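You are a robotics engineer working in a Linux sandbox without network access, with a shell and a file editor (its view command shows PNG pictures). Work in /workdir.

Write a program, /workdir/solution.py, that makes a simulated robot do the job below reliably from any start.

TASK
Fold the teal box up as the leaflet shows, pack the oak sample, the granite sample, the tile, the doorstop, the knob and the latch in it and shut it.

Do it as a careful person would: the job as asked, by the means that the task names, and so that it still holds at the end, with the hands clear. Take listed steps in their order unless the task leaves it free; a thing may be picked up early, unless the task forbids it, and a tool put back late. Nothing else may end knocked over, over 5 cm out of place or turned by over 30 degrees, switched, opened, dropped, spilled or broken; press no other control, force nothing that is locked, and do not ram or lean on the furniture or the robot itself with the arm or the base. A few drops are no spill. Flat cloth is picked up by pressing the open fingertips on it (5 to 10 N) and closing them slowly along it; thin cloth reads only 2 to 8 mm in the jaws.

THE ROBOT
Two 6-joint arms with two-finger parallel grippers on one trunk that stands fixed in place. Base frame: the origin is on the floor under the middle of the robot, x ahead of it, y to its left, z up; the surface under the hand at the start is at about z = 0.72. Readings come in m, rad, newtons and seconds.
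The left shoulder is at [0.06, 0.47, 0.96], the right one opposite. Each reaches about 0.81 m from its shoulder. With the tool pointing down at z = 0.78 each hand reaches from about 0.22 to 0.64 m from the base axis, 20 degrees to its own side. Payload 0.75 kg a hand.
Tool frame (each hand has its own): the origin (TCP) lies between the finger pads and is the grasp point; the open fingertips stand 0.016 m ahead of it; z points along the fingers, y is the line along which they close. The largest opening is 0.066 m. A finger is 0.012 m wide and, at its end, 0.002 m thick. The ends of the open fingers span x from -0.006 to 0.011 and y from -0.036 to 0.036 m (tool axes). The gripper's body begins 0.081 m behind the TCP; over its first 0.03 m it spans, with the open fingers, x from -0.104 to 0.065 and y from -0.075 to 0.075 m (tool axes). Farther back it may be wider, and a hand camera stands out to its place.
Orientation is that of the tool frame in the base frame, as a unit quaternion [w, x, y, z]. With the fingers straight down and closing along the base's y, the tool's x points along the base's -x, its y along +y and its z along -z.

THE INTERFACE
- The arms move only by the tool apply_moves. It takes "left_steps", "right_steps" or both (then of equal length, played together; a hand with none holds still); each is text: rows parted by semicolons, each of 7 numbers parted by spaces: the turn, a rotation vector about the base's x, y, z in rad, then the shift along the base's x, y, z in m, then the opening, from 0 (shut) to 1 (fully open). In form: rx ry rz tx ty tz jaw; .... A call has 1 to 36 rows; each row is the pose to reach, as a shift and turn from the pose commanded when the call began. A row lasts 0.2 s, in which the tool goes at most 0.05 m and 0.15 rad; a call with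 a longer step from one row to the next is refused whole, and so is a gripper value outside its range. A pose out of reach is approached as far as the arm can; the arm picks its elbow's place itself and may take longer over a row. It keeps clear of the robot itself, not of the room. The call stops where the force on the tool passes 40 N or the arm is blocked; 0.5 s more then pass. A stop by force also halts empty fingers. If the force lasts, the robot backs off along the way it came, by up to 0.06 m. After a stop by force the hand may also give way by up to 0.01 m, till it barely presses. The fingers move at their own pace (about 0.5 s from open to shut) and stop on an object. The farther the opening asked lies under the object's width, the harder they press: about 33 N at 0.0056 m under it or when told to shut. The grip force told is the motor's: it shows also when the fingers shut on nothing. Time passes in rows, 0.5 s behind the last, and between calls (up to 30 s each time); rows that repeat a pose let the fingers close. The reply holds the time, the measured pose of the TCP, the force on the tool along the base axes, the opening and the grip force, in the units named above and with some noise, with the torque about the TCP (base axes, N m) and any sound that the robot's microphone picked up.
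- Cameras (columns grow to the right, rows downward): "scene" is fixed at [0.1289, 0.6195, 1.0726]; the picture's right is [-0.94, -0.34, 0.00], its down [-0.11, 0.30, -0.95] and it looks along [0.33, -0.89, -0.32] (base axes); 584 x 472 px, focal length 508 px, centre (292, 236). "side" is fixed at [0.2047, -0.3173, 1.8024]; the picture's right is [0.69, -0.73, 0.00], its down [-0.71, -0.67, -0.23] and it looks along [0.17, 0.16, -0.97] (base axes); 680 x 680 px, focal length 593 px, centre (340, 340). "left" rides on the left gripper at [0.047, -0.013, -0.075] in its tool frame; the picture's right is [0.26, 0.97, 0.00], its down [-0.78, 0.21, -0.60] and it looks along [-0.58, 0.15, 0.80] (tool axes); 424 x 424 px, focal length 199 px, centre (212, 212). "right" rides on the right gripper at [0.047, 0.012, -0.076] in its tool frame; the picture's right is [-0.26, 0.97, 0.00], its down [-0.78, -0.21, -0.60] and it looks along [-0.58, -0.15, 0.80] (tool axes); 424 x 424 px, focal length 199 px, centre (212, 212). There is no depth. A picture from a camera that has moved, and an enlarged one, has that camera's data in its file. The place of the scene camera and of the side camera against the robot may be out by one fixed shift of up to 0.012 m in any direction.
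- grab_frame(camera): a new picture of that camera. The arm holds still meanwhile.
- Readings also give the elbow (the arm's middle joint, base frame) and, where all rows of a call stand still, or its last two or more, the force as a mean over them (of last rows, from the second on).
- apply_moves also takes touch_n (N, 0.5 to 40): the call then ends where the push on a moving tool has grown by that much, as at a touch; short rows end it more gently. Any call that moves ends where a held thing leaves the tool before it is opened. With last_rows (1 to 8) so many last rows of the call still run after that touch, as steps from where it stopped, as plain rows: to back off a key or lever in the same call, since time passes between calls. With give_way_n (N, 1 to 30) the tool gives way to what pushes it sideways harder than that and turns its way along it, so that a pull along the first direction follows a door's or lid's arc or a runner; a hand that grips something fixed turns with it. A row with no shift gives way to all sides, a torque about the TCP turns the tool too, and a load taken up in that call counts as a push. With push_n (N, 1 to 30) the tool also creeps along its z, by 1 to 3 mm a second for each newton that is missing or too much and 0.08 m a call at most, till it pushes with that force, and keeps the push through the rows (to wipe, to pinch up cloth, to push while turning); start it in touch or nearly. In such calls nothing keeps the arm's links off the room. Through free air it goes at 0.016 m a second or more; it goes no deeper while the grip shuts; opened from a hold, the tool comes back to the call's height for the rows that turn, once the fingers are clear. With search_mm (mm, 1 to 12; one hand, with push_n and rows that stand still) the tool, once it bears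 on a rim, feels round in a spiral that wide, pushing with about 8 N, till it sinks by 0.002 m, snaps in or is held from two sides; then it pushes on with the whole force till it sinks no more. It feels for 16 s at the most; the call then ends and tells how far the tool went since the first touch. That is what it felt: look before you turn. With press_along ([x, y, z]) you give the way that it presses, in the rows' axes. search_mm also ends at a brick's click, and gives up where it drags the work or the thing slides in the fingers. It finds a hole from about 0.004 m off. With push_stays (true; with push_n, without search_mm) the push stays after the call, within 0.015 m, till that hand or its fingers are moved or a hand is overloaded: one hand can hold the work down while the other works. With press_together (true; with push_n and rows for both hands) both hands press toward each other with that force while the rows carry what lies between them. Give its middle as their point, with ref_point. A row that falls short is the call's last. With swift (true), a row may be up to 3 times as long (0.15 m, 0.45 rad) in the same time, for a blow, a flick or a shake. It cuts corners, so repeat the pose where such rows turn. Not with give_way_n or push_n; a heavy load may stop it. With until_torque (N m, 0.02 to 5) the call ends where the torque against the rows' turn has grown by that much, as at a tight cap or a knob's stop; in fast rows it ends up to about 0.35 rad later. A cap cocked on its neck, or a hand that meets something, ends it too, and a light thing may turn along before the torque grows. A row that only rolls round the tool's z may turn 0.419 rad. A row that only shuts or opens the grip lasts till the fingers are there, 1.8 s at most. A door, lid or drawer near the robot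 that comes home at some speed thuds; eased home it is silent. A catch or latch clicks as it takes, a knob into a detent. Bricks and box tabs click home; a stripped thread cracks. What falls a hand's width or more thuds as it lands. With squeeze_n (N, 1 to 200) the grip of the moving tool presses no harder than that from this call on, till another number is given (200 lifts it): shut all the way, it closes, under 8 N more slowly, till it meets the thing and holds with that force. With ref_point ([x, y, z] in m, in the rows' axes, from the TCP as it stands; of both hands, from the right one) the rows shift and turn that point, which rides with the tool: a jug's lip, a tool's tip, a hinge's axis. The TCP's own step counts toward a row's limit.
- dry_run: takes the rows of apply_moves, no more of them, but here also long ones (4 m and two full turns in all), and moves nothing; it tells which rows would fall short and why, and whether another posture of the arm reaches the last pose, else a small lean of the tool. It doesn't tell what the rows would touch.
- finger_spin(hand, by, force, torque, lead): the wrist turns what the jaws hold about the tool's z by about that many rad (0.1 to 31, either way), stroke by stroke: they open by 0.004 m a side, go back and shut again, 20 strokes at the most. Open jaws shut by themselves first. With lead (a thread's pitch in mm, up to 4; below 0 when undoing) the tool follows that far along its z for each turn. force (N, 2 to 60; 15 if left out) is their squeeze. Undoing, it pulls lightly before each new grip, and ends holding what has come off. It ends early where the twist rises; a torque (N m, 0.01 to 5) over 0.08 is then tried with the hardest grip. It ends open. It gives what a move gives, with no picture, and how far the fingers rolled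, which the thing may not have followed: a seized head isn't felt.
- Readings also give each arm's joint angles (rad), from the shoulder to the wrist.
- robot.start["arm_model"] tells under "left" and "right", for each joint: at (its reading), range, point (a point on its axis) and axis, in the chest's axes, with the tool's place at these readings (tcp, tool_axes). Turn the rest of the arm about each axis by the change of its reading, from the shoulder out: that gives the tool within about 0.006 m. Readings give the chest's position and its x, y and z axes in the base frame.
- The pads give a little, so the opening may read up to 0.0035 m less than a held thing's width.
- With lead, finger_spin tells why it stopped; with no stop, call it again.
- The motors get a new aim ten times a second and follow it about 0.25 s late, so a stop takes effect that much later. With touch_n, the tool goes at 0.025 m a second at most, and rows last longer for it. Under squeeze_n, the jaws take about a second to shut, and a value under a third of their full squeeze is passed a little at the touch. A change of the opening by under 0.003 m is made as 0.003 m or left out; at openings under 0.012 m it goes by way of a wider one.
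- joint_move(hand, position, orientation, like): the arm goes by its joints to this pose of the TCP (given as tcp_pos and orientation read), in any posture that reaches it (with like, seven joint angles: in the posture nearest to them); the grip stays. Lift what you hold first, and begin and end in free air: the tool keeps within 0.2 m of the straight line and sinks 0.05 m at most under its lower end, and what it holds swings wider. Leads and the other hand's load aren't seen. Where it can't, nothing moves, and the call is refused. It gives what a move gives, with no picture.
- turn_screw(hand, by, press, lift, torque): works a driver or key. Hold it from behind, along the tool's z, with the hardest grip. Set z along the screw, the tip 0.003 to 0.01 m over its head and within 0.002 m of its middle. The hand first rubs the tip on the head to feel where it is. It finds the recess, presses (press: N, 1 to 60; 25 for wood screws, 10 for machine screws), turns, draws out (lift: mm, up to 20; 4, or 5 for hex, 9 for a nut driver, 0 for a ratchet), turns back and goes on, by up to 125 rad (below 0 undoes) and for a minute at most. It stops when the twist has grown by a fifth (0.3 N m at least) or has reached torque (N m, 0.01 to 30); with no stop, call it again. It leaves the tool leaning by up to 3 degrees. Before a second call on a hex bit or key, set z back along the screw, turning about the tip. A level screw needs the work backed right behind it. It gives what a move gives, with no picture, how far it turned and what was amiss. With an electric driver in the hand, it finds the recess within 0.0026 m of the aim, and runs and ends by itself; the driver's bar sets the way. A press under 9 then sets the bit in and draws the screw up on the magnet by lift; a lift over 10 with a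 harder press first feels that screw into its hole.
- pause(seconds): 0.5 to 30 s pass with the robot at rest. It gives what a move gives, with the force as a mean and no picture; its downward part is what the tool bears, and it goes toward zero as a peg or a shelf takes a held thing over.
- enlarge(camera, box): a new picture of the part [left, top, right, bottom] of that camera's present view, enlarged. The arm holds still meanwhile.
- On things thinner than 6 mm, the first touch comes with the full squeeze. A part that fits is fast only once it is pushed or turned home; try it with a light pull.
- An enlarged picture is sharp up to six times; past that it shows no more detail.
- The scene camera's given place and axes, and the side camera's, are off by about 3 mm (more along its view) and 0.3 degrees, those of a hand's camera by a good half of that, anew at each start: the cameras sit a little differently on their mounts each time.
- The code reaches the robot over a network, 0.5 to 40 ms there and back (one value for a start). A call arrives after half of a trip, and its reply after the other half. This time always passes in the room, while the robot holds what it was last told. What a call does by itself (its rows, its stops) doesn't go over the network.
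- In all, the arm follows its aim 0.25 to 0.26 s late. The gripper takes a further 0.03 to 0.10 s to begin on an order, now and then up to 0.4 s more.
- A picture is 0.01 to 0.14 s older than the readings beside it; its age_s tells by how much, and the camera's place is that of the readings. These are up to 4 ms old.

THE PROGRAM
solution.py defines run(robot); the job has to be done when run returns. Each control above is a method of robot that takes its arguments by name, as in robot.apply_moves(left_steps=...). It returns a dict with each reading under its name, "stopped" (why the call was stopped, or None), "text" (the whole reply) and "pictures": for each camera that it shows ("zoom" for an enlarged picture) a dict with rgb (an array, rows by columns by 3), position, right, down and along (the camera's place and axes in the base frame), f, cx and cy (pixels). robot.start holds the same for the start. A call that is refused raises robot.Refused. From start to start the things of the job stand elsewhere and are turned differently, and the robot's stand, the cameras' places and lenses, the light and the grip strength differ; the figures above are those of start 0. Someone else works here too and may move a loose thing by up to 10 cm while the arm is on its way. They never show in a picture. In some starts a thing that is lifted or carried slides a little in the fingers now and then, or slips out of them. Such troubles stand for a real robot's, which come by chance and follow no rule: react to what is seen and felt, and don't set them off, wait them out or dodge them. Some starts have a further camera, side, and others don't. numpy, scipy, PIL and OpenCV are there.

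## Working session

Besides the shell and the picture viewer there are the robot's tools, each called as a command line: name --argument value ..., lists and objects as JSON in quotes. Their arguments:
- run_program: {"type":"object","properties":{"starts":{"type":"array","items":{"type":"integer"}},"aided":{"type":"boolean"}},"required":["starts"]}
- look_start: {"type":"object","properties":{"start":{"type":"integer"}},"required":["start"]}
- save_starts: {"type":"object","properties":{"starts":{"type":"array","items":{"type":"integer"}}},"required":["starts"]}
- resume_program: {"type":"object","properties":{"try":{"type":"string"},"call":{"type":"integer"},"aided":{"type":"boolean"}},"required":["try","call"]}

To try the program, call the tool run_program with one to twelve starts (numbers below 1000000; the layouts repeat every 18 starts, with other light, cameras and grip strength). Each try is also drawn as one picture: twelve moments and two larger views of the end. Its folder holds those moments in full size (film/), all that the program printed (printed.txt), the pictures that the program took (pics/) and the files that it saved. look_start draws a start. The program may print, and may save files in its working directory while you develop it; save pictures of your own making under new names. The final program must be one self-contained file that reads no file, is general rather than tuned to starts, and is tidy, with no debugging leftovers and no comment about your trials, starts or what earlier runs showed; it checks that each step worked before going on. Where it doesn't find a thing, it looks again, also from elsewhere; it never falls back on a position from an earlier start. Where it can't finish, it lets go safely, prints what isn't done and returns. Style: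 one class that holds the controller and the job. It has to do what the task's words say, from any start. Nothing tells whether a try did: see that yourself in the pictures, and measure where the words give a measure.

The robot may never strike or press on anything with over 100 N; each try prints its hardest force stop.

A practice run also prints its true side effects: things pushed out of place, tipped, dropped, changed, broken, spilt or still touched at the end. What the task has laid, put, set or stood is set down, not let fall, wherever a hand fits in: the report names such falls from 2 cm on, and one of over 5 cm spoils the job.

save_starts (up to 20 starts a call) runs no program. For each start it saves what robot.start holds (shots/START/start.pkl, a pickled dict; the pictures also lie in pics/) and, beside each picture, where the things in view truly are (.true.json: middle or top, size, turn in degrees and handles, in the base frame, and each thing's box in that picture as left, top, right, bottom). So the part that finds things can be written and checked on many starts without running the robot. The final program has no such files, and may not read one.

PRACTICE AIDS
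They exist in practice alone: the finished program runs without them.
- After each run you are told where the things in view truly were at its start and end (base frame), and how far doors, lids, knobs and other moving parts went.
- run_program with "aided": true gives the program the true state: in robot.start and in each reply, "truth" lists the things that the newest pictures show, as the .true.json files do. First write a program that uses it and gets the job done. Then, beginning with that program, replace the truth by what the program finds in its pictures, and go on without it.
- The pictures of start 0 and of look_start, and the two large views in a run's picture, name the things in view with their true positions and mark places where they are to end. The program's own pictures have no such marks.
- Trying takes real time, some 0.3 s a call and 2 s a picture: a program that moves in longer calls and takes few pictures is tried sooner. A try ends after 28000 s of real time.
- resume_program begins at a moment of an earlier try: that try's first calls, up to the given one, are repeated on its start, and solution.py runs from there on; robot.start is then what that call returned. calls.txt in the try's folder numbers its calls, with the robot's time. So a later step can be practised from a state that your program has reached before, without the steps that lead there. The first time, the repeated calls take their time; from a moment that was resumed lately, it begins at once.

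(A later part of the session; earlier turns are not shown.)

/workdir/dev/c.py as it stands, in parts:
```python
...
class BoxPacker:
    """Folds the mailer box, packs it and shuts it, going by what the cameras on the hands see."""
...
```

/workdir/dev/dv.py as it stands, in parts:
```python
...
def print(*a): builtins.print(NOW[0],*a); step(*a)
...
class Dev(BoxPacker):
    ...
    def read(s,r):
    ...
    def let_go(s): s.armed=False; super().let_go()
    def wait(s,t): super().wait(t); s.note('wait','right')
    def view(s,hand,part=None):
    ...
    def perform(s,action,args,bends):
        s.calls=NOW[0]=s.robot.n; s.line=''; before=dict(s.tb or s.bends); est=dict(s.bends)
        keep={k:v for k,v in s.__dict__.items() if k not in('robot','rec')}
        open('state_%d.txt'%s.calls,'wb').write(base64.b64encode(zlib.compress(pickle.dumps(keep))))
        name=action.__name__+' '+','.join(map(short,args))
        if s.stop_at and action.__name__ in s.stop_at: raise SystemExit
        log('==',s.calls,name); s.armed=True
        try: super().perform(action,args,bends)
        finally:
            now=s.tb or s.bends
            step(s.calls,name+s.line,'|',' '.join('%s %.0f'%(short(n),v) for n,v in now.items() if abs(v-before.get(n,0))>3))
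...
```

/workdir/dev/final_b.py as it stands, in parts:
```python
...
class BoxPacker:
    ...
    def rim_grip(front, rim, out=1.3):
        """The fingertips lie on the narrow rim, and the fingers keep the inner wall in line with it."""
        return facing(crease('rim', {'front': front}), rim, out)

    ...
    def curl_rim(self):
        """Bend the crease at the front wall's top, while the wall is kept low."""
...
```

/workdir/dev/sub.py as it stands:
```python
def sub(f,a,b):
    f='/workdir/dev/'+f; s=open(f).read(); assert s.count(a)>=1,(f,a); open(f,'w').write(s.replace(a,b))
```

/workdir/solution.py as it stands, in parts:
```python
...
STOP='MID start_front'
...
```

View /workdir/runs/088_start123/film.png

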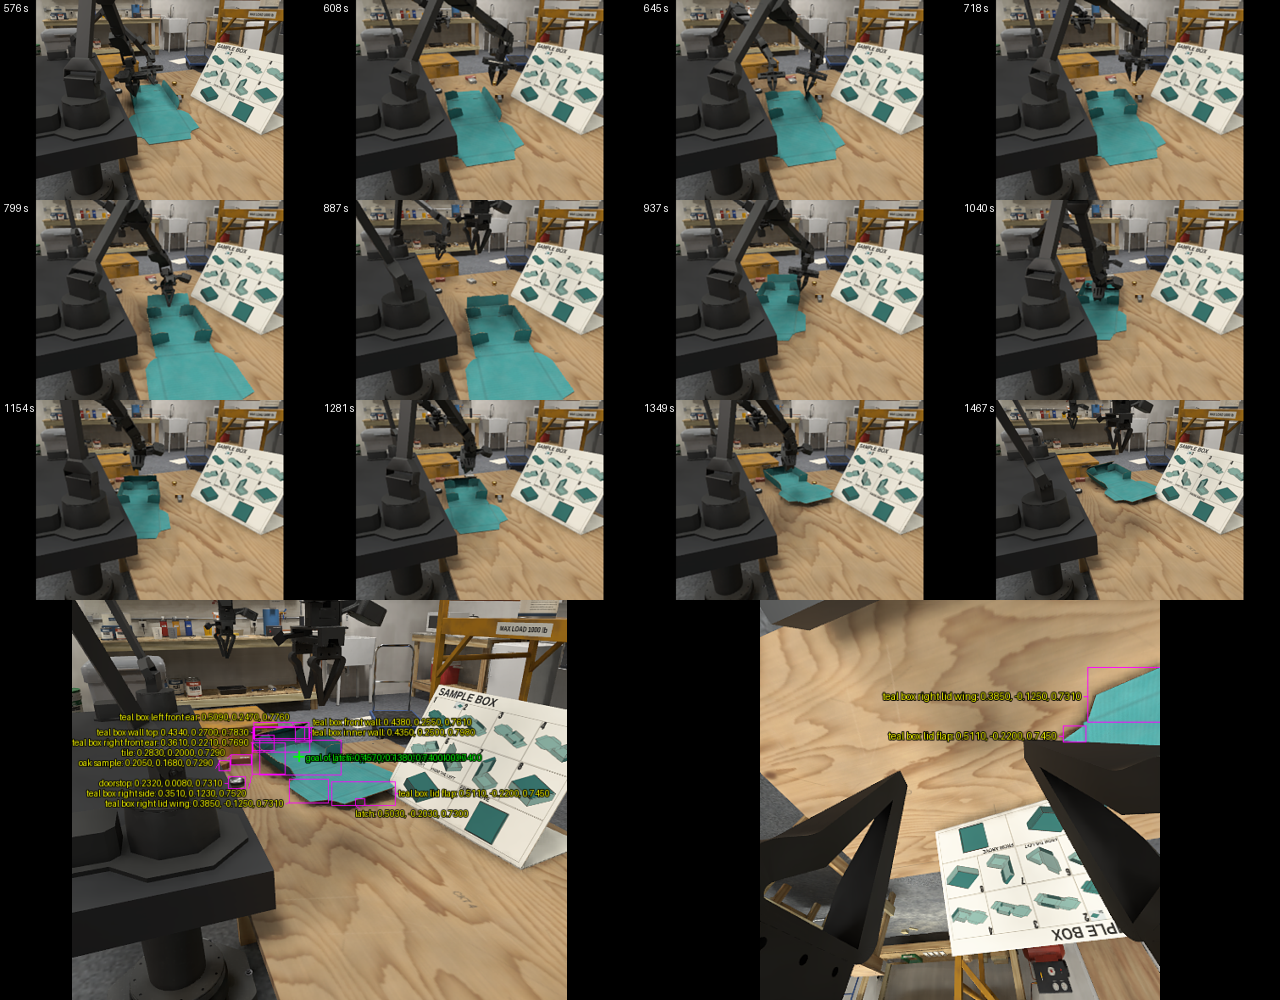

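```bash
cd /workdir/dev; python3 - <<'E'
import glob,re
for r in sorted(glob.glob('/workdir/runs/07[5-9]*')+glob.glob('/workdir/runs/08*')):
    try: t=open(r+'/full.txt').read()
    except: continue
    for m in re.finditer(r'== \d+ curl_rim(.*?)\n\d+ curl_rim',t,re.S):
        L=m.group(1).split('\n')
        i=[k for k,l in enumerate(L) if 'r wait' in l]
        if not i: continue
        i=i[-1]
        g=[l for l in L[:i] if 'glance' in l][-1]
        if 'err[0.0 0.0 0.0]' in g: continue
        cut=lambda l:re.sub(r'\s+',' ',re.sub(r'^\s*\d+ r \w+( 0)? ','',l))
        print(r[14:],re.search(r'by\[.*?\]',g).group(0),re.search(r'e\[.*?\]',L[i-2]).group(0),re.search(r'box\[.*?\]',L[i-2]).group(0),'->',re.sub(r'F\[.*?\] ','',cut(L[i-1])))
E
grep -n "'rim'\|'inner'" g.py | head; grep -n "def facing" -A8 g.py; grep -n "def crease" -A6 g.py; grep -n "^ROLLING" -A14 g.py
```

```text
075_start40 by[-1.9 0.1 0.1] e[0 -1 0] box[0 -1 0 0] -> w2.6 e[0 1 -0] box[0 -1 0 0] front 31 rim 100 inner 8
075_start48 by[0.8 -0.0 0.0] e[1 1 2] box[-14 -3 -1 0] -> w4.2 e[-1 2 -0] box[-14 -4 -1 0] front 25 rim 88 inner 22
075_start51 by[-1.1 -2.4 -0.1] e[0 -1 -1] box[2 -6 1 1] -> w2.6 e[-1 -1 0] box[1 -4 1 0] inner 7 rim 101
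075_start53 by[-0.9 0.3 0.0] e[3 3 2] box[3 -1 0 0] -> w2.2 e[-2 0 -2] box[0 -3 1 0] rim 100 front 34 inner 5
076_start54 by[0.9 0.8 0.0] e[1 1 2] box[1 -3 0 0] -> w2.3 e[-3 -1 -4] box[-2 -4 1 0] front 30 rim 104 inner 5
076_start55 by[0.1 -0.9 0.2] e[1 2 2] box[2 0 0 0] -> w2.2 e[0 0 -2] box[1 0 1 0] front 28 rim 107 inner 5
076_start57 by[-0.1 1.9 0.1] e[0 1 1] box[11 -5 0 1] -> w2.2 e[-1 1 -1] box[10 -2 1 0] front 41 rim 94 inner 5
076_start60 by[-0.4 -0.3 0.1] e[1 0 -1] box[0 -2 0 0] -> w3.0 e[-2 -1 -1] box[0 -3 1 0] front 28 rim 99 inner 10
076_start62 by[-0.4 -0.6 -0.0] e[1 0 1] box[-9 -2 -1 0] -> w3.6 e[2 1 2] box[-9 -2 0 0] front 34 rim 85 inner 16
076_start63 by[0.5 -0.4 0.1] e[1 2 -0] box[5 2 0 0] -> w4.0 e[-1 3 2] box[4 3 0 0] front 34 rim 81 inner 19
077_start64 by[0.9 0.5 0.2] e[0 -1 -0] box[4 -7 -1 0] -> w2.7 e[-1 -1 -2] box[5 -7 0 0] front 30 rim 101 inner 8
077_start65 by[-0.4 1.1 0.1] e[-1 1 -1] box[4 -1 1 0] -> w2.3 e[-2 -1 -3] box[6 0 2 0] front 29 rim 105 inner 5
077_start67 by[-0.8 0.8 0.1] e[-1 0 -1] box[3 -1 0 0] -> w2.2 e[0 -1 -1] box[3 -1 1 0] front 36 rim 99 inner 4
077_start68 by[-0.2 -0.0 0.1] e[-1 -2 0] box[-3 1 0 0] -> w2.4 e[0 1 1] box[-1 3 0 0] front 29 rim 101 inner 9
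079_start74 by[1.5 -1.0 0.0] e[1 0 2] box[3 -3 1 0] -> w3.0 e[1 1 1] box[3 -3 1 0] front 34 rim 92 inner 11
079_start76 by[0.0 1.1 0.1] e[-1 0 0] box[2 -2 0 0] -> w2.4 e[-2 -1 -1] box[3 -3 1 0] front 33 rim 97 inner 8
079_start77 by[0.5 0.4 0.1] e[1 1 0] box[-2 -2 0 0] -> w2.1 e[-2 -2 -1] box[-4 -3 0 0] front 30 rim 104 inner 5
079_start79 by[-0.8 1.7 0.0] e[1 -1 0] box[10 -2 1 1] -> w2.5 e[1 0 2] box[8 1 1 0] rim 88 inner 9
079_start82 by[-0.1 -0.3 -0.0] e[0 0 1] box[5 -6 -1 0] -> w2.3 e[0 -2 0] box[7 -7 0 0] front 34 rim 98 inner 7
079_start87 by[-0.5 0.3 -0.2] e[1 0 -0] box[0 -7 0 0] -> w3.4 e[-2 -2 2] box[-4 -4 0 1] inner 14 rim 88 front 34
079_start88 by[-0.2 -0.3 0.2] e[0 -1 -0] box[2 0 0 0] -> w2.2 e[-2 0 2] box[1 1 1 0] front 36 rim 98 inner 5
079_start89 by[0.6 0.5 0.1] e[0 -1 2] box[3 -2 0 0] -> w2.5 e[-1 -1 -1] box[4 -2 1 0] inner 7 rim 101 front 30
081_start90 by[2.3 1.5 -0.2] e[-1 0 -1] box[-2 -9 0 2] -> w2.2 e[-5 -2 -3] box[-5 -8 1 0] rim 109 inner 5
081_start91 by[1.0 -1.4 0.4] e[0 0 -1] box[1 0 0 0] -> w3.7 e[-1 2 2] box[0 2 0 0] front 33 rim 84 inner 18
081_start92 by[1.1 -0.3 -0.1] e[1 0 1] box[2 -2 0 0] -> w3.5 e[-4 -1 -0] box[0 -2 1 0] front 27 rim 95 inner 13
081_start93 by[-0.4 1.1 -0.0] e[-1 -1 -2] box[10 -6 1 1] -> w2.4 e[-1 0 -1] box[10 -3 2 0] rim 93 inner 9
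081_start94 by[1.0 0.0 0.2] e[0 0 -0] box[0 -3 -1 0] -> w2.5 e[-1 -2 -1] box[0 -3 0 0] front 33 rim 97 inner 8
081_start95 by[0.1 1.6 0.1] e[0 1 -1] box[-1 -5 -1 0] -> w2.2 e[-1 0 -2] box[-2 -3 0 0] front 36 rim 99 inner 5
081_start96 by[-0.8 0.8 0.1] e[-1 0 -1] box[2 -4 0 0] -> w2.3 e[-4 0 -4] box[2 -3 1 0] front 31 rim 103 inner 5
081_start97 by[0.1 1.3 0.0] e[-1 2 -2] box[9 -1 0 0] -> w3.2 e[-4 -1 -0] box[8 -4 1 0] front 35 rim 88 inner 12
081_start98 by[-0.7 0.5 0.1] e[-1 -2 -1] box[-9 -4 -1 0] -> w2.4 e[-2 0 1] box[-10 -2 -1 0] front 36 rim 94 inner 9
081_start99 by[0.6 1.0 0.1] e[2 0 2] box[5 2 1 0] -> w2.4 e[-2 2 -0] box[3 3 1 0] front 28 rim 104 inner 8
083_start92 by[1.1 -0.2 -0.2] e[1 1 0] box[2 -2 0 0] -> w2.4 e[-1 -1 -1] box[0 -3 1 0] front 29 rim 104 inner 6
085_start108 by[0.3 2.5 0.1] e[1 -1 1] box[-2 -6 -1 0] -> w2.0 e[-4 -2 -4] box[-3 -6 1 0] front 28 rim 105 inner 6
085_start109 by[-0.2 -0.2 0.1] e[0 1 1] box[2 -2 0 0] -> w2.4 e[-3 -1 -2] box[1 -2 2 0] front 26 rim 107 inner 5
085_start111 by[0.5 2.0 0.0] e[2 2 3] box[10 -1 0 0] -> w2.2 e[-4 -3 -2] box[6 -5 1 0] front 27 rim 103 inner 9
085_start112 by[-1.1 0.4 0.1] e[-1 1 0] box[0 -2 0 0] -> w2.5 e[0 0 2] box[0 -1 0 0] rim 96 front 33 inner 9
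085_start114 by[0.5 -0.6 0.3] e[-1 -4 -0] box[1 -1 0 0] -> w2.3 e[-3 0 -0] box[1 1 0 0] front 30 rim 107
085_start115 by[0.3 0.6 -0.0] e[0 -1 0] box[10 0 0 0] -> w2.4 e[1 2 2] box[9 2 0 0] front 37 rim 93 inner 9
085_start116 by[-0.3 -0.4 -0.0] e[0 0 1] box[-11 -2 -1 0] -> w2.6 e[0 -1 -1] box[-10 -4 0 0] front 27 rim 103 inner 7
085_start117 by[0.3 -1.5 0.3] e[-1 1 1] box[6 1 0 0] -> w2.6 e[-1 -1 3] box[6 1 0 0] front 38 rim 92 inner 9
085_start118 by[1.1 -0.9 0.2] e[0 0 -1] box[5 -31 -1 1] -> w1.8 e[-3 -3 -3] box[2 -5 0 0] front 21 rim 102 inner 15
086_start123 by[0.8 0.7 -0.2] e[1 0 1] box[0 -10 0 0] -> w2.4 e[1 -2 -1] box[-3 -5 -1 1] front 27 inner 11 rim 101
088_start123 by[1.4 0.9 -0.1] e[2 1 1] box[0 -8 -1 0] -> w2.2 e[-1 -2 -1] box[-1 -10 0 0] inner 63 rim 52 front 22
197:        'rim': ('front', hinge(0, 150.5, 90), whole([(93.8, 150.5), (93.8, 157.3)])),
198:        'inner': ('rim', hinge(0, 157.3, 90),
225:LOCKED = {'front': 89.5, 'rim': 81, 'inner': 98, 'side+': 89, 'side-': 89}
254:def facing(hinge, angle, out, along=0.0, off=0.0):
255-    """Hand that points at a hinge from `angle`, its tips `out` from it and `off` to the outer side."""
256-    return hinge @ turn('y', -angle) @ shift(out, along, -off) @ turn('y', -90) @ turn('z', 90)
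257-
258-
259-def along_outline(outline, step, height):
260-    edges = [np.linspace(a, b, int(np.linalg.norm(b - a) / step) + 1, endpoint=False)
261-             for a, b in zip(outline, np.roll(outline, -1, 0))]
262-    return np.insert(np.concatenate(edges), 2, height, axis=1)
249:def crease(name, bends):
250-    """Frame of a panel's hinge, fixed to its parent."""
251-    return folded(bends)[PANELS[name].parent] @ PANELS[name].hinge
252-
253-
254-def facing(hinge, angle, out, along=0.0, off=0.0):
255-    """Hand that points at a hinge from `angle`, its tips `out` from it and `off` to the outer side."""
228:ROLLING = ((190, 35, 55, 50, 0), (125, 33, 55, 50, 0), (105.5, 39.3, 55, 50, (0, -3, 0)), (105.5, 39.3, 35, 47, (0, -2, -2)),
229-           (105.5, 39.3, 15, 47, 4), (105, 28, 10, 44, 5), (105, 20, 4, 39, 5), (104, 15, -4, 29, 3), (103.5, 15, -3, 20, 0),
230-           (103, 17, 2, 10, 0))
231-# Swinging the lid over: the bends of the back wall and the lid, where the fingertip pushes, and from which angle.
232-SWINGING = ((8, 0, 215, 50), (8, 0, 165, 50), (25, 0, 165, 50), (50, 0, 165, 55), (70, 0, 165, 60), (90, 0, 165, 65),
233-            (90, 20, 165, 65), (90, 37, 165, 65), (90, 54, 165, 65), (90, 60, 165, 65), (90, 66, 165, 66))
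234-# Tucking in: the lid's bend (beyond its rest, and at least), the fingertip's place on it, the lean, and the gap.
235-FORK = 45.0
236-FORKING = ((0, 0, 182, 35, 40), (1, 0, 182, 35, 1), (3, 0, 146, 35, 1), (0, 75, 144, 35, 1), (0, 81, 144, 35, 1),
237-           (0, 82, 150, 20, 1), (0, 86, 160, 0, 1), (0, 90, 165, -5, 1))
238-
239-
240-def folded(bends):
241-    """For each panel, the frame that takes its flat outline to where these bends put it."""
242-    frames = {}
```

```bash
cd /workdir/dev && python3 - <<'E'
from sub import sub
sub('dv.py',"if s.stop_at and action.__name__ in s.stop_at:","if action.__name__ in STOP:")
sub('dv.py',"    def wait(s,t):","""    def rim_grip(s,front,rim,out=1.3): return BoxPacker.rim_grip(front,rim,out+float((STOP+' OUT=0').split('OUT=')[1].split()[0]))
    def wait(s,t):""")
E
grep -n "curl_rim\|roll_in" ../runs/085_start112/steps.txt | cut -c1-200; N=$(grep curl_rim ../runs/085_start112/steps.txt | cut -d' ' -f1); ./mk dev "start_back OUT=-4" 085_start112 $N; echo $N
```

```text
12:313 curl_rim  w2.2 | rim 54 front 33
13:329 roll_in  gran:l[0 1 -0] w41.4 latc:l[-4 -1 0] w19.2 oak :l[1 -1 1] w41.0 w1.8 >[360 -100 0] w8.3 w8.3 <click, click> | rim 81 front 90 inner 98 s- 89 s+ 89
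313
```

```bash
cd /workdir/dev && grep -h "curl_rim\|roll_in" ../runs/085_start1{08,09,11,14,15,16,17}/steps.txt | cut -c1-120; N=$(grep curl_rim ../runs/085_start111/steps.txt | cut -d' ' -f1); ./mk dev "start_back OUT=-4.5" 085_start111 $N; echo $N
```

```text
288 curl_rim  w2.0 | front 35 rim 52
304 roll_in  tile:l[2 6 1] w41.5 door:l[2 2] w42.8 w1.7 >[380 -80 0] (364 err[-2 3 1]  a[0.91 0.91 0.90]) w8.2 w8.2 <cli
320 curl_rim  w2.3 | front 31 rim 54
335 roll_in  tile:l[0 -3 1] w41.4 latc:r[-3 -4 -1] w19.2 door:l[-1 -2] w42.5 w2.0 >[450 -60 8] w2.0 >[440 -20 8] w21.7 w
306 curl_rim  w2.4 (324 err[-11 -2 0]  a[0.90 0.90 0.90]) | front 33 rim 53
324 roll_in  w2.0 >[380 -80 0] (341 err[-9 -3 -1]  a[0.88 0.88 0.86]) w8.5 w8.5 w8.5 <click, click> (379 err[-9 -3 0]  a
355 curl_rim  w2.3 | front 32 rim 54
373 roll_in  w1.9 >[390 -80 0] w8.4 w8.4 <click, click> | fe- 90 s- 89 front 90 rim 81 inner 98 s+ 89
326 curl_rim  w2.2 (341 err[-10 -3 -0]  a[0.92 0.91 0.92]) | front 34 rim 54
341 roll_in  w1.8 >[310 -140 8] (358 err[-7 -1 -1]  a[0.88 0.88 0.87]) w8.4 w8.4 w8.4 (394 err[-7 -1 -1]  a[0.91 0.88 0.
359 curl_rim  w2.2 (374 err[10 4 1]  a[0.98 0.90]) | front 32 rim 54
374 roll_in  w1.9 >[340 -100 0] (391 err[8 4 1]  a[0.91 0.91 0.91]) w17.6 w18.2 w9.0 w9.0 <click, click> (429 err[8 5 1]
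316 curl_rim  w2.3 (333 err[-6 -1 -1]  a[0.99 0.88]) | front 36 rim 55
333 roll_in  oak :l[-1 -2 0] w40.9 door:l[-2 -3] w42.6 w1.7 >[380 -80 0] (393 err[-4 -1 0]  a[0.98 0.98]) w8.3 w8.3 <cli
306
```

```bash
cd /workdir/dev && ./mk dev "start_back OUT=-4.5" 085_start114 355; grep roll_in ../runs/085_start115/steps.txt | cut -c1-330
```

```text
341 roll_in  w1.8 >[310 -140 8] (358 err[-7 -1 -1]  a[0.88 0.88 0.87]) w8.4 w8.4 w8.4 (394 err[-7 -1 -1]  a[0.91 0.88 0.91]) | front 90 s+ 89 rim 78 s- 89 inner 101
```

resume_program --try "085_start114" --call 355 --aided true

```text
start 114: the program ran to its end; ended at 790 s after 69 calls; force stops 0; side effects: none; picture: runs/089_start114/film.png
truly, at the start (base frame, m): teal box middle [0.447, -0.156, 0.721], turned -170.0 degrees; oak sample middle [0.268, 0.173, 0.729], turned -67.0 degrees; teal box inside top [0.447, -0.158, 0.723], turned -170.0 degrees; granite sample middle [0.565, 0.218, 0.729], turned -100.0 degrees; tile middle [0.437, 0.289, 0.729], turned 39.0 degrees; doorstop middle [0.36, 0.124, 0.731], turned -65.0 degrees; knob middle [0.588, 0.107, 0.731], turned -72.0 degrees; latch middle [0.464, 0.148, 0.73], turned 172.0 degrees; teal box right front ear middle [0.306, -0.051, 0.721], turned to -0.0 degrees (shut 90.0, open 0.0); teal box right side middle [0.327, -0.177, 0.721], turned to 0.0 degrees (shut 90.0, open 0.0); teal box front wall middle [0.425, -0.032, 0.721], turned to -0.0 degrees (shut 90.0, open 0.0); teal box wall top middle [0.421, -0.004, 0.721], turned to -0.0 degrees (shut 90.0, open 0.0); teal box inner wall middle [0.416, 0.023, 0.721], turned to 0.0 degrees (shut 90.0, open 0.0); teal box right back ear middle [0.349, -0.301, 0.721], turned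 to 0.0 degrees (shut 90.0, open 0.0); teal box left front ear middle [0.544, -0.01, 0.721], turned to -0.0 degrees (shut 90.0, open 0.0); teal box back wall middle [0.468, -0.281, 0.721], turned to -0.0 degrees (shut 90.0, open 0.0)
truly, at the end (base frame, m): teal box middle [0.39, -0.078, 0.722], turned -180.0 degrees; oak sample middle [0.268, 0.173, 0.729], turned -67.0 degrees; teal box inside top [0.39, -0.08, 0.723], turned -180.0 degrees; granite sample middle [0.565, 0.218, 0.729], turned -100.0 degrees; tile middle [0.437, 0.289, 0.729], turned 39.0 degrees; doorstop middle [0.36, 0.124, 0.731], turned -65.0 degrees; knob middle [0.588, 0.107, 0.731], turned -72.0 degrees; latch middle [0.464, 0.148, 0.73], turned 172.0 degrees; teal box right back ear middle [0.322, -0.176, 0.747], turned to 90.1 degrees (shut 90.0, open 0.0); teal box right side middle [0.293, -0.078, 0.746], turned to 88.8 degrees (shut 90.0, open 0.0); teal box wall top middle [0.39, 0.021, 0.771], turned to 80.8 degrees (shut 90.0, open 0.0); teal box left back ear middle [0.461, -0.175, 0.747], turned to 90.7 degrees (shut 90.0, open 0.0); teal box left side middle [0.487, -0.077, 0.746], turned to 88.8 degrees (shut 90.0, open 0.0); teal box inner wall middle [0.39, 0.017, 0.747], turned to 98.2 degrees (shut 90.0, open 0.0); teal box back wall middle [0.391, -0.204, 0.721], turned to -0.0 degrees (shut 90.0, open 0.0); teal box right front ear middle [0.322, 0.02, 0.747], turned to 89.6 degrees (shut 90.0, open 0.0)
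truly, parts that move: teal box right front ear turns from 90 (shut) to 0 (open) degrees: -0 at the start, -5.9 to 158.2 on the way, 89.6 at the end; teal box right side turns from 90 (shut) to 0 (open) degrees: 0 at the start, -0.1 to 138.4 on the way, 88.8 at the end; teal box front wall turns from 90 (shut) to 0 (open) degrees: -0 at the start, -3.3 to 89.9 on the way, 89.5 at the end; teal box wall top turns from 90 (shut) to 0 (open) degrees: -0 at the start, -0.2 to 108 on the way, 80.8 at the end; teal box inner wall turns from 90 (shut) to 0 (open) degrees: 0 at the start, 0 to 108.8 on the way, 98.2 at the end; teal box right back ear turns from 90 (shut) to 0 (open) degrees: 0 at the start, -6.4 to 157.9 on the way, 90.1 at the end; teal box left front ear turns from 90 (shut) to 0 (open) degrees: -0 at the start, -6.8 to 159.3 on the way, 89.6 at the end; teal box back wall turns from 90 (shut) to 0 (open) degrees: -0 at the start, -0.5 to 0.4 on the way, -0 at the end
424 END calls 424 t 0 cpu 10 {} front 90 back -0 lid 0 tuck 0 w+ 0 w- 0
```

```bash
cd /workdir/dev && R=$(ls ../runs | tail -1); ./fl 085_start114 curl_rim roll_in | head -12; ./fl $R curl_rim roll_in | head -14; cut -c1-250 ../runs/$R/steps.txt
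```

```text
== 355 curl_rim 
358 glance by[0.5 -0.6 0.3] err[-1.0 -0.2 -0.0] 
362 r move w26.0 e[-1 -3 -1] F[4 7 -4] box[1 0 0 0] 
364 r jaws 0 w2.3 e[-1 -4 -0] F[4 6 -0] box[1 -1 0 0] 
365 r move w2.3 e[-3 0 -0] F[2 4 7] box[1 1 0 0] front 30 rim 107
366 r wait w2.1 e[-4 0 -1] F[2 2 7] box[1 0 0 0] 
367 r move w2.1 e[1 1 -1] F[-4 -2 1] box[1 -1 -1 0] rim 54
368 r jaws 24 w24.1 e[0 1 -1] F[-1 -1 0] box[2 -2 -1 0] 
369 r move w24.1 e[-1 -2 -2] F[1 0 -3] box[2 -2 -1 0] 
373 survey at[349 -315 6] by[0 -1 -1] err[-1.6 0.5 0.4] agree[0.97 0.97] 
355 curl_rim  w2.3 | front 32 rim 54
== 373 roll_in 
== 355 curl_rim 
358 glance by[0.6 -0.4 0.2] err[-1.0 -0.0 -0.1] 
361 r move w26.0 e[0 1 -1] F[0 1 -4] box[1 0 0 0] 
363 r jaws 0 w2.1 e[1 2 1] F[3 4 0] box[1 1 0 0] 
364 r move w2.5 e[-2 -3 -2] F[2 0 9] box[0 -2 0 0] front 24 rim 106 inner 8
365 r wait w2.3 e[-2 -3 -2] F[3 2 8] box[0 -2 0 0] rim 108
366 r move w2.1 e[0 2 -1] F[-3 -3 2] box[-2 -4 -1 0] rim 60 inner 1
367 r jaws 24 w24.1 e[-1 2 -1] F[-1 -1 0] box[-1 -4 -1 0] front 30
368 r move w24.1 e[-1 2 -1] F[1 0 -3] box[-1 -4 -1 0] 
372 survey at[346 -317 6] by[-3 -4 -1] err[-2.0 0.4 0.2] agree[0.97 0.97] 
355 curl_rim  w2.1 | front 30 rim 60
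== 372 roll_in 
355 curl_rim  w2.1 | front 30 rim 60
372 roll_in  w1.9 >[390 -80 0] w8.4 w8.4 <click, click> | fe- 90 s- 89 front 90 rim 81 inner 98 s+ 89
END calls 424 t 0 cpu 10 {} front 90 back -0 lid 0 tuck 0 w+ 0 w- 0
```

```bash
cd /workdir/dev && ./mk dev "start_back OUT=-9" 085_start114 355
```

```text
(no output)
```

resume_program --try "085_start114" --call 355 --aided true

```text
start 114: the program ran to its end; ended at 788 s after 68 calls; force stops 0; side effects: none; picture: runs/090_start114/film.png
truly, at the start (base frame, m): teal box middle [0.447, -0.156, 0.721], turned -170.0 degrees; oak sample middle [0.268, 0.173, 0.729], turned -67.0 degrees; teal box inside top [0.447, -0.158, 0.723], turned -170.0 degrees; granite sample middle [0.565, 0.218, 0.729], turned -100.0 degrees; tile middle [0.437, 0.289, 0.729], turned 39.0 degrees; doorstop middle [0.36, 0.124, 0.731], turned -65.0 degrees; knob middle [0.588, 0.107, 0.731], turned -72.0 degrees; latch middle [0.464, 0.148, 0.73], turned 172.0 degrees; teal box right front ear middle [0.306, -0.051, 0.721], turned to -0.0 degrees (shut 90.0, open 0.0); teal box right side middle [0.327, -0.177, 0.721], turned to 0.0 degrees (shut 90.0, open 0.0); teal box front wall middle [0.425, -0.032, 0.721], turned to -0.0 degrees (shut 90.0, open 0.0); teal box wall top middle [0.421, -0.004, 0.721], turned to -0.0 degrees (shut 90.0, open 0.0); teal box inner wall middle [0.416, 0.023, 0.721], turned to 0.0 degrees (shut 90.0, open 0.0); teal box right back ear middle [0.349, -0.301, 0.721], turned to 0.0 degrees (shut 90.0, open 0.0); teal box left front ear middle [0.544, -0.01, 0.721], turned to -0.0 degrees (shut 90.0, open 0.0); teal box back wall middle [0.468, -0.281, 0.721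], turned to -0.0 degrees (shut 90.0, open 0.0)
truly, at the end (base frame, m): teal box middle [0.39, -0.077, 0.722], turned -180.0 degrees; oak sample middle [0.268, 0.173, 0.729], turned -67.0 degrees; teal box inside top [0.39, -0.079, 0.723], turned -180.0 degrees; granite sample middle [0.565, 0.218, 0.729], turned -100.0 degrees; tile middle [0.437, 0.289, 0.729], turned 39.0 degrees; doorstop middle [0.36, 0.124, 0.731], turned -65.0 degrees; knob middle [0.588, 0.107, 0.731], turned -72.0 degrees; latch middle [0.464, 0.148, 0.73], turned 172.0 degrees; teal box right back ear middle [0.32, -0.175, 0.747], turned to 90.1 degrees (shut 90.0, open 0.0); teal box right side middle [0.293, -0.077, 0.746], turned to 88.8 degrees (shut 90.0, open 0.0); teal box wall top middle [0.39, 0.021, 0.771], turned to 80.6 degrees (shut 90.0, open 0.0); teal box left back ear middle [0.459, -0.175, 0.747], turned to 90.7 degrees (shut 90.0, open 0.0); teal box left side middle [0.487, -0.077, 0.746], turned to 88.8 degrees (shut 90.0, open 0.0); teal box back wall middle [0.39, -0.203, 0.721], turned to -0.0 degrees (shut 90.0, open 0.0); teal box inner wall middle [0.39, 0.018, 0.748], turned to 98.4 degrees (shut 90.0, open 0.0); teal box right front ear middle [0.322, 0.021, 0.747], turned to 89.6 degrees (shut 90.0, open 0.0)
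truly, parts that move: teal box right front ear turns from 90 (shut) to 0 (open) degrees: -0 at the start, -0 to 101.9 on the way, 89.6 at the end; teal box right side turns from 90 (shut) to 0 (open) degrees: 0 at the start, 0 to 88.8 on the way, 88.8 at the end; teal box front wall turns from 90 (shut) to 0 (open) degrees: -0 at the start, -0 to 89.9 on the way, 89.5 at the end; teal box wall top turns from 90 (shut) to 0 (open) degrees: -0 at the start, -0 to 110.3 on the way, 80.6 at the end; teal box inner wall turns from 90 (shut) to 0 (open) degrees: 0 at the start, 0 to 109 on the way, 98.4 at the end; teal box right back ear turns from 90 (shut) to 0 (open) degrees: 0 at the start, 0 to 90.1 on the way, 90.1 at the end; teal box left front ear turns from 90 (shut) to 0 (open) degrees: -0 at the start, -0 to 104.6 on the way, 89.6 at the end; teal box back wall turns from 90 (shut) to 0 (open) degrees: -0 at the start, -0 to 0.3 on the way, -0 at the end
423 END calls 423 t 0 cpu 10 {} front 90 back -0 lid 0 tuck 0 w+ 0 w- 0
```

```bash
cd /workdir/dev && R=$(ls ../runs | tail -1); ./fl $R curl_rim roll_in | head -11; cut -c1-250 ../runs/$R/steps.txt; ./mk dev "roll_in OUT=3" 085_start114 355
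```

```text
== 355 curl_rim 
358 glance by[0.5 -0.5 0.2] err[-1.1 -0.1 -0.0] 
361 r move w26.0 e[0 2 2] F[2 3 -3] box[1 0 0 0] 
363 r jaws 0 w2.1 e[1 3 4] F[2 1 -0] box[1 0 0 0] 
364 r move w2.5 e[-1 -4 -2] F[2 -2 9] box[-1 -2 -1 0] front 20 rim 109 inner 9
365 r wait w2.3 e[-1 -5 -2] F[1 0 8] box[-1 -2 -1 0] 
366 r move w2.1 e[0 3 1] F[-3 -2 2] box[-2 -5 -1 0] rim 64 inner 1
367 r jaws 24 w24.4 e[-1 2 -0] F[-1 0 0] box[-2 -5 -1 0] front 29
368 r move w24.1 e[-1 2 1] F[1 1 -4] box[-2 -5 -1 0] rim 63
372 survey at[345 -318 6] by[-4 -5 -1] err[-1.7 -0.1 0.3] agree[0.96 0.96] w+ -2/0
355 curl_rim  w2.1 | front 30 rim 63
355 curl_rim  w2.1 | front 30 rim 63
372 roll_in  w1.9 >[390 -80 0] w9.5 w8.4 <click, click> | fe- 90 s- 89 front 90 rim 81 inner 98 s+ 89
END calls 423 t 0 cpu 10 {} front 90 back -0 lid 0 tuck 0 w+ 0 w- 0
```

resume_program --try "085_start114" --call 355 --aided true

```text
start 114: the program ran to its end; ended at 719 s after 17 calls; force stops 0; side effects: none; picture: runs/091_start114/film.png
truly, at the start (base frame, m): teal box middle [0.447, -0.156, 0.721], turned -170.0 degrees; oak sample middle [0.268, 0.173, 0.729], turned -67.0 degrees; teal box inside top [0.447, -0.158, 0.723], turned -170.0 degrees; granite sample middle [0.565, 0.218, 0.729], turned -100.0 degrees; tile middle [0.437, 0.289, 0.729], turned 39.0 degrees; doorstop middle [0.36, 0.124, 0.731], turned -65.0 degrees; knob middle [0.588, 0.107, 0.731], turned -72.0 degrees; latch middle [0.464, 0.148, 0.73], turned 172.0 degrees; teal box right front ear middle [0.306, -0.051, 0.721], turned to -0.0 degrees (shut 90.0, open 0.0); teal box right side middle [0.327, -0.177, 0.721], turned to 0.0 degrees (shut 90.0, open 0.0); teal box front wall middle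 [0.425, -0.032, 0.721], turned to -0.0 degrees (shut 90.0, open 0.0); teal box wall top middle [0.421, -0.004, 0.721], turned to -0.0 degrees (shut 90.0, open 0.0); teal box inner wall middle [0.416, 0.023, 0.721], turned to 0.0 degrees (shut 90.0, open 0.0); teal box right back ear middle [0.349, -0.301, 0.721], turned to 0.0 degrees (shut 90.0, open 0.0); teal box left front ear middle [0.544, -0.01, 0.721], turned to -0.0 degrees (shut 90.0, open 0.0); teal box back wall middle [0.468, -0.281, 0.721], turned to -0.0 degrees (shut 90.0, open 0.0)
truly, at the end (base frame, m): teal box middle [0.347, -0.315, 0.722], turned -173.0 degrees; oak sample middle [0.268, 0.173, 0.729], turned -67.0 degrees; teal box inside top [0.347, -0.317, 0.723], turned -173.0 degrees; granite sample middle [0.565, 0.218, 0.729], turned -100.0 degrees; tile middle [0.437, 0.289, 0.729], turned 39.0 degrees; doorstop middle [0.36, 0.124, 0.731], turned -65.0 degrees; knob middle [0.588, 0.107, 0.731], turned -72.0 degrees; latch middle [0.464, 0.148, 0.73], turned 172.0 degrees; teal box right back ear middle [0.286, -0.421, 0.749], turned to 90.1 degrees (shut 90.0, open 0.0); teal box right side middle [0.248, -0.327, 0.746], turned to 82.2 degrees (shut 90.0, open 0.0); teal box left back ear middle [0.431, -0.404, 0.75], turned to 90.7 degrees (shut 90.0, open 0.0); teal box left side middle [0.446, -0.303, 0.746], turned to 81.8 degrees (shut 90.0, open 0.0); teal box inner wall middle [0.33, -0.17, 0.777], turned to 1.5 degrees (shut 90.0, open 0.0); teal box right front ear middle [0.265, -0.224, 0.75], turned to 85.8 degrees (shut 90.0, open 0.0); teal box back wall middle [0.362, -0.44, 0.722], turned to 0.0 degrees (shut 90.0, open 0.0); teal box left front ear middle [0.406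, -0.209, 0.75], turned to 89.4 degrees (shut 90.0, open 0.0)
truly, parts that move: teal box right front ear turns from 90 (shut) to 0 (open) degrees: -0 at the start, -0 to 85.8 on the way, 85.8 at the end; teal box right side turns from 90 (shut) to 0 (open) degrees: 0 at the start, 0 to 82.2 on the way, 82.2 at the end; teal box front wall turns from 90 (shut) to 0 (open) degrees: -0 at the start, -0 to 38.3 on the way, 30.1 at the end; teal box wall top turns from 90 (shut) to 0 (open) degrees: -0 at the start, -0 to 106.5 on the way, 54.3 at the end; teal box inner wall turns from 90 (shut) to 0 (open) degrees: 0 at the start, 0 to 10.2 on the way, 1.5 at the end; teal box right back ear turns from 90 (shut) to 0 (open) degrees: 0 at the start, 0 to 90.1 on the way, 90.1 at the end; teal box left front ear turns from 90 (shut) to 0 (open) degrees: -0 at the start, -0 to 89.4 on the way, 89.4 at the end; teal box back wall turns from 90 (shut) to 0 (open) degrees: -0 at the start, -0 to -0 on the way, 0 at the end
372 END calls 372 t 0 cpu 3 {} front 30 back 0 lid 0 tuck 0 w+ 0 w- 0
```

```bash
cd /workdir/dev && R=$(ls ../runs | tail -1); ./fl $R curl_rim roll_in | head -11
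```

```text
== 355 curl_rim 
358 glance by[1.3 0.4 0.2] err[-0.3 0.8 -0.0] 
361 r move w26.0 e[1 1 1] F[1 1 -3] box[0 -1 0 0] 
363 r jaws 0 w2.1 e[1 1 1] F[2 1 -0] box[0 -1 0 0] 
364 r move w2.1 e[-3 -1 -3] F[3 1 6] box[-3 -3 0 0] front 25 rim 103 inner 10
365 r wait w2.1 e[-4 -2 -4] F[3 1 4] box[-3 -4 0 0] rim 106 inner 8
366 r move w2.1 e[-2 1 -2] F[-4 -3 1] box[-3 -3 0 0] front 29 rim 54 inner 2
367 r jaws 24 w24.1 e[-1 1 -1] F[0 -1 0] box[-3 -2 0 0] 
368 r move w24.1 e[-1 1 -1] F[1 0 -3] box[-3 -2 0 0] 
372 survey at[345 -315 7] by[-4 -3 -0] err[-1.5 -0.1 -0.2] agree[0.94 0.94] w+ -2/0
355 curl_rim  w2.1 | front 30 rim 54
```

```bash
cd /workdir/dev && grep "curl_rim\|roll_in" ../runs/081_start91/steps.txt | cut -c1-200; ./fl 081_start91 curl_rim roll_in | head -11; N=$(grep curl_rim ../runs/081_start91/steps.txt | cut -d' ' -f1); ./mk dev "start_back OUT=-6" 081_start91 $N; echo $N
```

```text
313 curl_rim  w2.2 | front 32 rim 53 inner 5
330 roll_in  tile:l[0 -3 0] w41.2 things knob[0 -0] tile[0 1 1] door[0 -3] latc[3 -5 -0] gran[3 -2 0] oak [-1 -1 2] | 
357 roll_in  tile:l[0 -2 0] w41.2 (387 err[-2 1 -0] rim 61/53 inner -5/5 a[0.91 0.98]) things knob[0 0] tile[0 2 2] door[0 -3] latc[4 -5 0] gran[3 -2 0] oak [-1 0 2] | 
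394 roll_in  (404 err[-2 0 -0] rim 64/53 inner -7/5 a[0.87 0.96]) things knob[0 -0] tile[0 2 1] door[0 -3] latc[3 -5 0] gran[3 -3 0] oak [-2 0 0] | 
411 roll_in  (421 err[-2 0 -0] rim 66/53 inner -10/5 a[0.87 0.96]) things knob[0 0] tile[0 2 1] door[0 -3] latc[3 -5 0] gran[3 -2 0] oak [-1 0 1] | 
428 roll_in  (438 err[-2 1 -0] rim 66/53 inner -10/5 a[0.86 0.96]) things knob[1 0] tile[1 2 2] door[0 -3] latc[4 -5 0] gran[3 -2 0] oak [-1 0 1] | 
445 roll_in  (455 err[-2 0 -0] rim 66/53 inner -10/5 a[0.88 0.98]) things knob[1 0] tile[1 2 1] door[1 -3] latc[4 -5 -0] gran[4 -2 0] oak [-1 0 1] | 
462 roll_in  latc:r[-1 -4 -0] w19.2 door:l[-2 -3] w42.5 w1.9 >[450 -60 8] (522 err[-2 0 -0] rim 67/53 inner -8/5 a[0.98 0.98]) w1.9 >[440 -20 8] (540 err[-2 0 0] rim 66/53 inner -9/5 a[0.99 0.99]) w8.
== 313 curl_rim 
316 glance by[1.0 -1.4 0.4] err[-0.7 0.4 -0.0] fe- 89/86
319 r move w25.7 e[0 0 -1] F[6 5 -4] box[1 0 0 0] 
321 r jaws 0 w2.2 e[0 0 -1] F[0 1 -1] box[1 0 0 0] front 38
322 r move w3.7 e[-1 2 2] F[1 0 12] box[0 2 0 0] front 33 rim 84 inner 18
323 r wait w2.2 e[-2 1 -1] F[1 2 5] box[-1 1 0 0] front 30 rim 104 inner 8
324 r move w2.2 e[-1 1 -1] F[-3 -4 2] box[-1 -1 0 0] front 32 rim 53 inner 5
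325 r jaws 24 w24.2 e[-1 0 -1] F[-4 -2 1] box[0 -1 0 0] 
326 r move w24.2 e[-3 1 -3] F[0 -1 -4] box[0 -1 0 0] 
330 survey at[374 -352 5] by[-2 -1 -0] err[-1.8 0.6 -0.2] agree[0.97 0.97] fe- 89/86 rim 57/53 inner 0/5
313 curl_rim  w2.2 | front 32 rim 53 inner 5
313
```

```bash
cd /workdir/dev && ./mk dev "roll_in OUT=-7" 081_start91 313
```

```text
(no output)
```

resume_program --try "081_start91" --call 313 --aided true

```text
start 91: the program ran to its end; ended at 712 s after 15 calls; force stops 0; side effects: none; picture: runs/092_start91/film.png
truly, at the start (base frame, m): teal box middle [0.466, -0.304, 0.721], turned 163.0 degrees; oak sample middle [0.311, -0.078, 0.729], turned 119.0 degrees; teal box inside top [0.465, -0.305, 0.723], turned 163.0 degrees; granite sample middle [0.558, 0.08, 0.729], turned 3.0 degrees; tile middle [0.412, 0.08, 0.729], turned -104.0 degrees; doorstop middle [0.423, -0.055, 0.731], turned -2.0 degrees; knob middle [0.254, 0.062, 0.731], turned -50.0 degrees; latch middle [0.524, -0.024, 0.73], turned 71.0 degrees; teal box right side middle [0.35, -0.268, 0.721], turned to 0.0 degrees (shut 90.0, open 0.0); teal box right back ear middle [0.313, -0.388, 0.721], turned to 0.0 degrees (shut 90.0, open 0.0); teal box back wall middle [0.429, -0.424, 0.721], turned to -0.0 degrees (shut 90.0, open 0.0); teal box right front ear middle [0.388, -0.146, 0.721], turned to -0.0 degrees (shut 90.0, open 0.0); teal box front wall middle [0.503, -0.183, 0.721], turned to -0.0 degrees (shut 90.0, open 0.0); teal box left side middle [0.582, -0.339, 0.721], turned to 0.0 degrees (shut 90.0, open 0.0); teal box left back ear middle [0.545, -0.459, 0.721], turned to 0.0 degrees (shut 90.0, open 0.0); teal box wall top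 middle [0.511, -0.156, 0.721], turned to -0.0 degrees (shut 90.0, open 0.0)
truly, at the end (base frame, m): teal box middle [0.375, -0.357, 0.722], turned -175.0 degrees; oak sample middle [0.311, -0.078, 0.729], turned 119.0 degrees; teal box inside top [0.375, -0.359, 0.723], turned -175.0 degrees; granite sample middle [0.558, 0.08, 0.729], turned 3.0 degrees; tile middle [0.412, 0.08, 0.729], turned -104.0 degrees; doorstop middle [0.423, -0.055, 0.731], turned -2.0 degrees; knob middle [0.254, 0.062, 0.731], turned -50.0 degrees; latch middle [0.524, -0.024, 0.73], turned 71.0 degrees; teal box right back ear middle [0.311, -0.461, 0.75], turned to 91.6 degrees (shut 90.0, open 0.0); teal box right side middle [0.276, -0.366, 0.746], turned to 82.3 degrees (shut 90.0, open 0.0); teal box left back ear middle [0.455, -0.449, 0.749], turned to 89.9 degrees (shut 90.0, open 0.0); teal box inner wall middle [0.363, -0.217, 0.778], turned to 1.4 degrees (shut 90.0, open 0.0); teal box left side middle [0.474, -0.349, 0.746], turned to 82.9 degrees (shut 90.0, open 0.0); teal box right front ear middle [0.296, -0.264, 0.75], turned to 86.2 degrees (shut 90.0, open 0.0); teal box back wall middle [0.386, -0.483, 0.722], turned to -0.1 degrees (shut 90.0, open 0.0); teal box left front ear middle [0.437, -0.253, 0.749], turned to 88.8 degrees (shut 90.0, open 0.0)
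truly, parts that move: teal box right side turns from 90 (shut) to 0 (open) degrees: 0 at the start, -0.1 to 139.1 on the way, 82.3 at the end; teal box right back ear turns from 90 (shut) to 0 (open) degrees: 0 at the start, -8.1 to 155 on the way, 91.6 at the end; teal box back wall turns from 90 (shut) to 0 (open) degrees: -0 at the start, -0.8 to 0.5 on the way, -0.1 at the end; teal box right front ear turns from 90 (shut) to 0 (open) degrees: -0 at the start, -6.8 to 151.6 on the way, 86.2 at the end; teal box front wall turns from 90 (shut) to 0 (open) degrees: -0 at the start, -0.3 to 72.3 on the way, 31.7 at the end; teal box left side turns from 90 (shut) to 0 (open) degrees: 0 at the start, -0.1 to 138.8 on the way, 82.9 at the end; teal box left back ear turns from 90 (shut) to 0 (open) degrees: 0 at the start, -6.6 to 158.5 on the way, 89.9 at the end; teal box wall top turns from 90 (shut) to 0 (open) degrees: -0 at the start, -0.2 to 106.5 on the way, 61.9 at the end
328 END calls 328 t 0 cpu 4 {} front 32 back -0 lid 0 tuck 0 w+ 0 w- 0
```

```bash
cd /workdir/dev && R=$(ls ../runs | tail -1); ./fl $R curl_rim roll_in | head -11; ./fl 085_start118 curl_rim roll_in | head -24; ./fl 085_start115 "341 roll_in" start_back | tail -22 | head -21
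```

```text
== 313 curl_rim 
316 glance by[0.5 -1.8 0.2] err[-1.1 0.0 -0.2] fe- 89/86
317 r move w25.7 e[1 0 -0] F[0 1 1] box[1 0 0 0] 
319 r jaws 0 w2.2 e[2 0 -0] F[-1 0 5] box[1 0 0 0] front 38
320 r move w3.1 e[1 -2 -1] F[0 -2 12] box[1 0 0 0] front 24 rim 100 inner 13
321 r wait w2.5 e[1 -2 -2] F[1 -1 7] box[1 0 0 0] rim 106 inner 10
322 r move w2.2 e[-2 0 -1] F[-5 -3 1] box[-2 -5 0 0] rim 64 inner 2
323 r jaws 24 w24.2 e[0 0 -1] F[-1 0 2] box[-1 -5 0 0] front 32 rim 62
324 r move w24.2 e[-2 1 -2] F[0 0 -2] box[-1 -5 0 0] 
328 survey at[374 -356 5] by[-2 -4 0] err[-1.5 0.9 -0.2] agree[0.97 0.82] fe- 89/86
313 curl_rim  w2.2 | front 32 rim 62
== 371 curl_rim 
374 glance by[1.1 -0.9 0.2] err[-4.8 7.1 0.9] front 49/26 rim -10/20
376 r move w26.0 e[0 1 1] F[-1 -2 2] box[5 -25 -1 0] front 21
378 r jaws 0 w1.8 e[0 0 -1] F[-3 -5 2] box[5 -31 -1 1] front 24 rim 16 inner -1
379 r move w1.8 e[-3 -3 -3] F[3 0 4] box[2 -5 0 0] front 21 rim 102 inner 15
380 r wait w1.8 e[-3 -3 -3] F[2 0 4] box[2 -5 0 0] rim 106 inner 12
381 r move w1.8 e[-1 0 1] F[-2 -2 1] box[6 -15 0 0] rim 71 inner 5
382 r jaws 24 w23.8 e[0 0 -0] F[-3 -2 2] box[6 -15 0 0] rim 62
383 r move w23.8 e[1 -1 0] F[0 0 -4] box[6 -15 0 0] 
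387 survey at[327 -349 1] by[0 -10 1] err[-6.2 5.5 0.8] agree[0.92 0.92] inner -0/4
371 curl_rim  w1.8 (387 err[-6 5 1]  a[0.92 0.92]) | front 21 rim 62
== 387 roll_in 
379 l jaws 0 w8.4 e[2 3 -2] F[3 -6 -7] box[9 2 0 0] 
380 l jaws 0 soft w8.4 e[2 3 -2] F[2 -6 -6] box[9 2 0 0] 
381 l move w8.4 e[1 2 3] F[-4 12 17] box[10 3 0 0] rim 74 inner 106
382 l jaws 0 w8.4 e[1 2 3] F[-4 12 16] box[10 3 0 0] 
383 l jaws 0 soft w8.4 e[2 2 3] F[-3 13 16] box[10 3 0 0] 
384 l move w8.4 e[2 1 8] F[-5 21 24] box[10 3 0 0] rim 77 inner 104
385 l move w8.4 e[2 2 3] F[3 -7 1] box[10 3 0 0] 
386 l jaws 24 soft w24.4 e[1 2 4] F[-1 4 -1] box[10 3 0 0] inner 101
387 l move w24.4 e[2 -1 -0] F[1 1 -3] box[10 3 0 0] 
388 r move w0.0 e[-2 0 -2] F[2 1 -4] box[9 2 1 0] rim 78
394 survey at[311 -135 9] by[2 2 0] err[-7.2 -1.4 -1.2] agree[0.91 0.88 0.91] rim 81/78 inner 98/101 be- 93/90 be+ 94/90
341 roll_in  w1.8 >[310 -140 8] (358 err[-7 -1 -1]  a[0.88 0.88 0.87]) w8.4 w8.4 w8.4 (394 err[-7 -1 -1]  a[0.91 0.88 0.91]) | front 90 s+ 89 rim 78 s- 89 inner 101
== 394 lock_front 
398 glance by[1.4 0.0 0.3] err[-5.8 -1.3 -0.9] rim 81/78 inner 98/101 be- 93/90 be+ 94/90
402 l move w66.0 e[-1 -1 -1] F[0 -1 1] box[6 0 1 0] s+ 89 s- 89
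! heard: click, click
403 l move w66.0 e[-1 -1 3] F[-2 3 15] box[6 0 0 0] rim 82 inner 97
404 l move w66.0 e[-1 -1 2] F[1 -4 23] box[6 0 0 0] rim 88 inner 91
405 l move w66.0 e[-1 2 -1] F[0 -1 -4] box[5 6 1 0] 
410 survey at[309 -129 9] by[-4 6 -0] err[-7.3 -0.5 -1.0] agree[0.92 0.92 0.92] rim 81/88 inner 98/91 be+ 94/90
394 lock_front  <click, click> (410 err[-7 0 -1]  a[0.92 0.92 0.92]) | rim 88 inner 91
```

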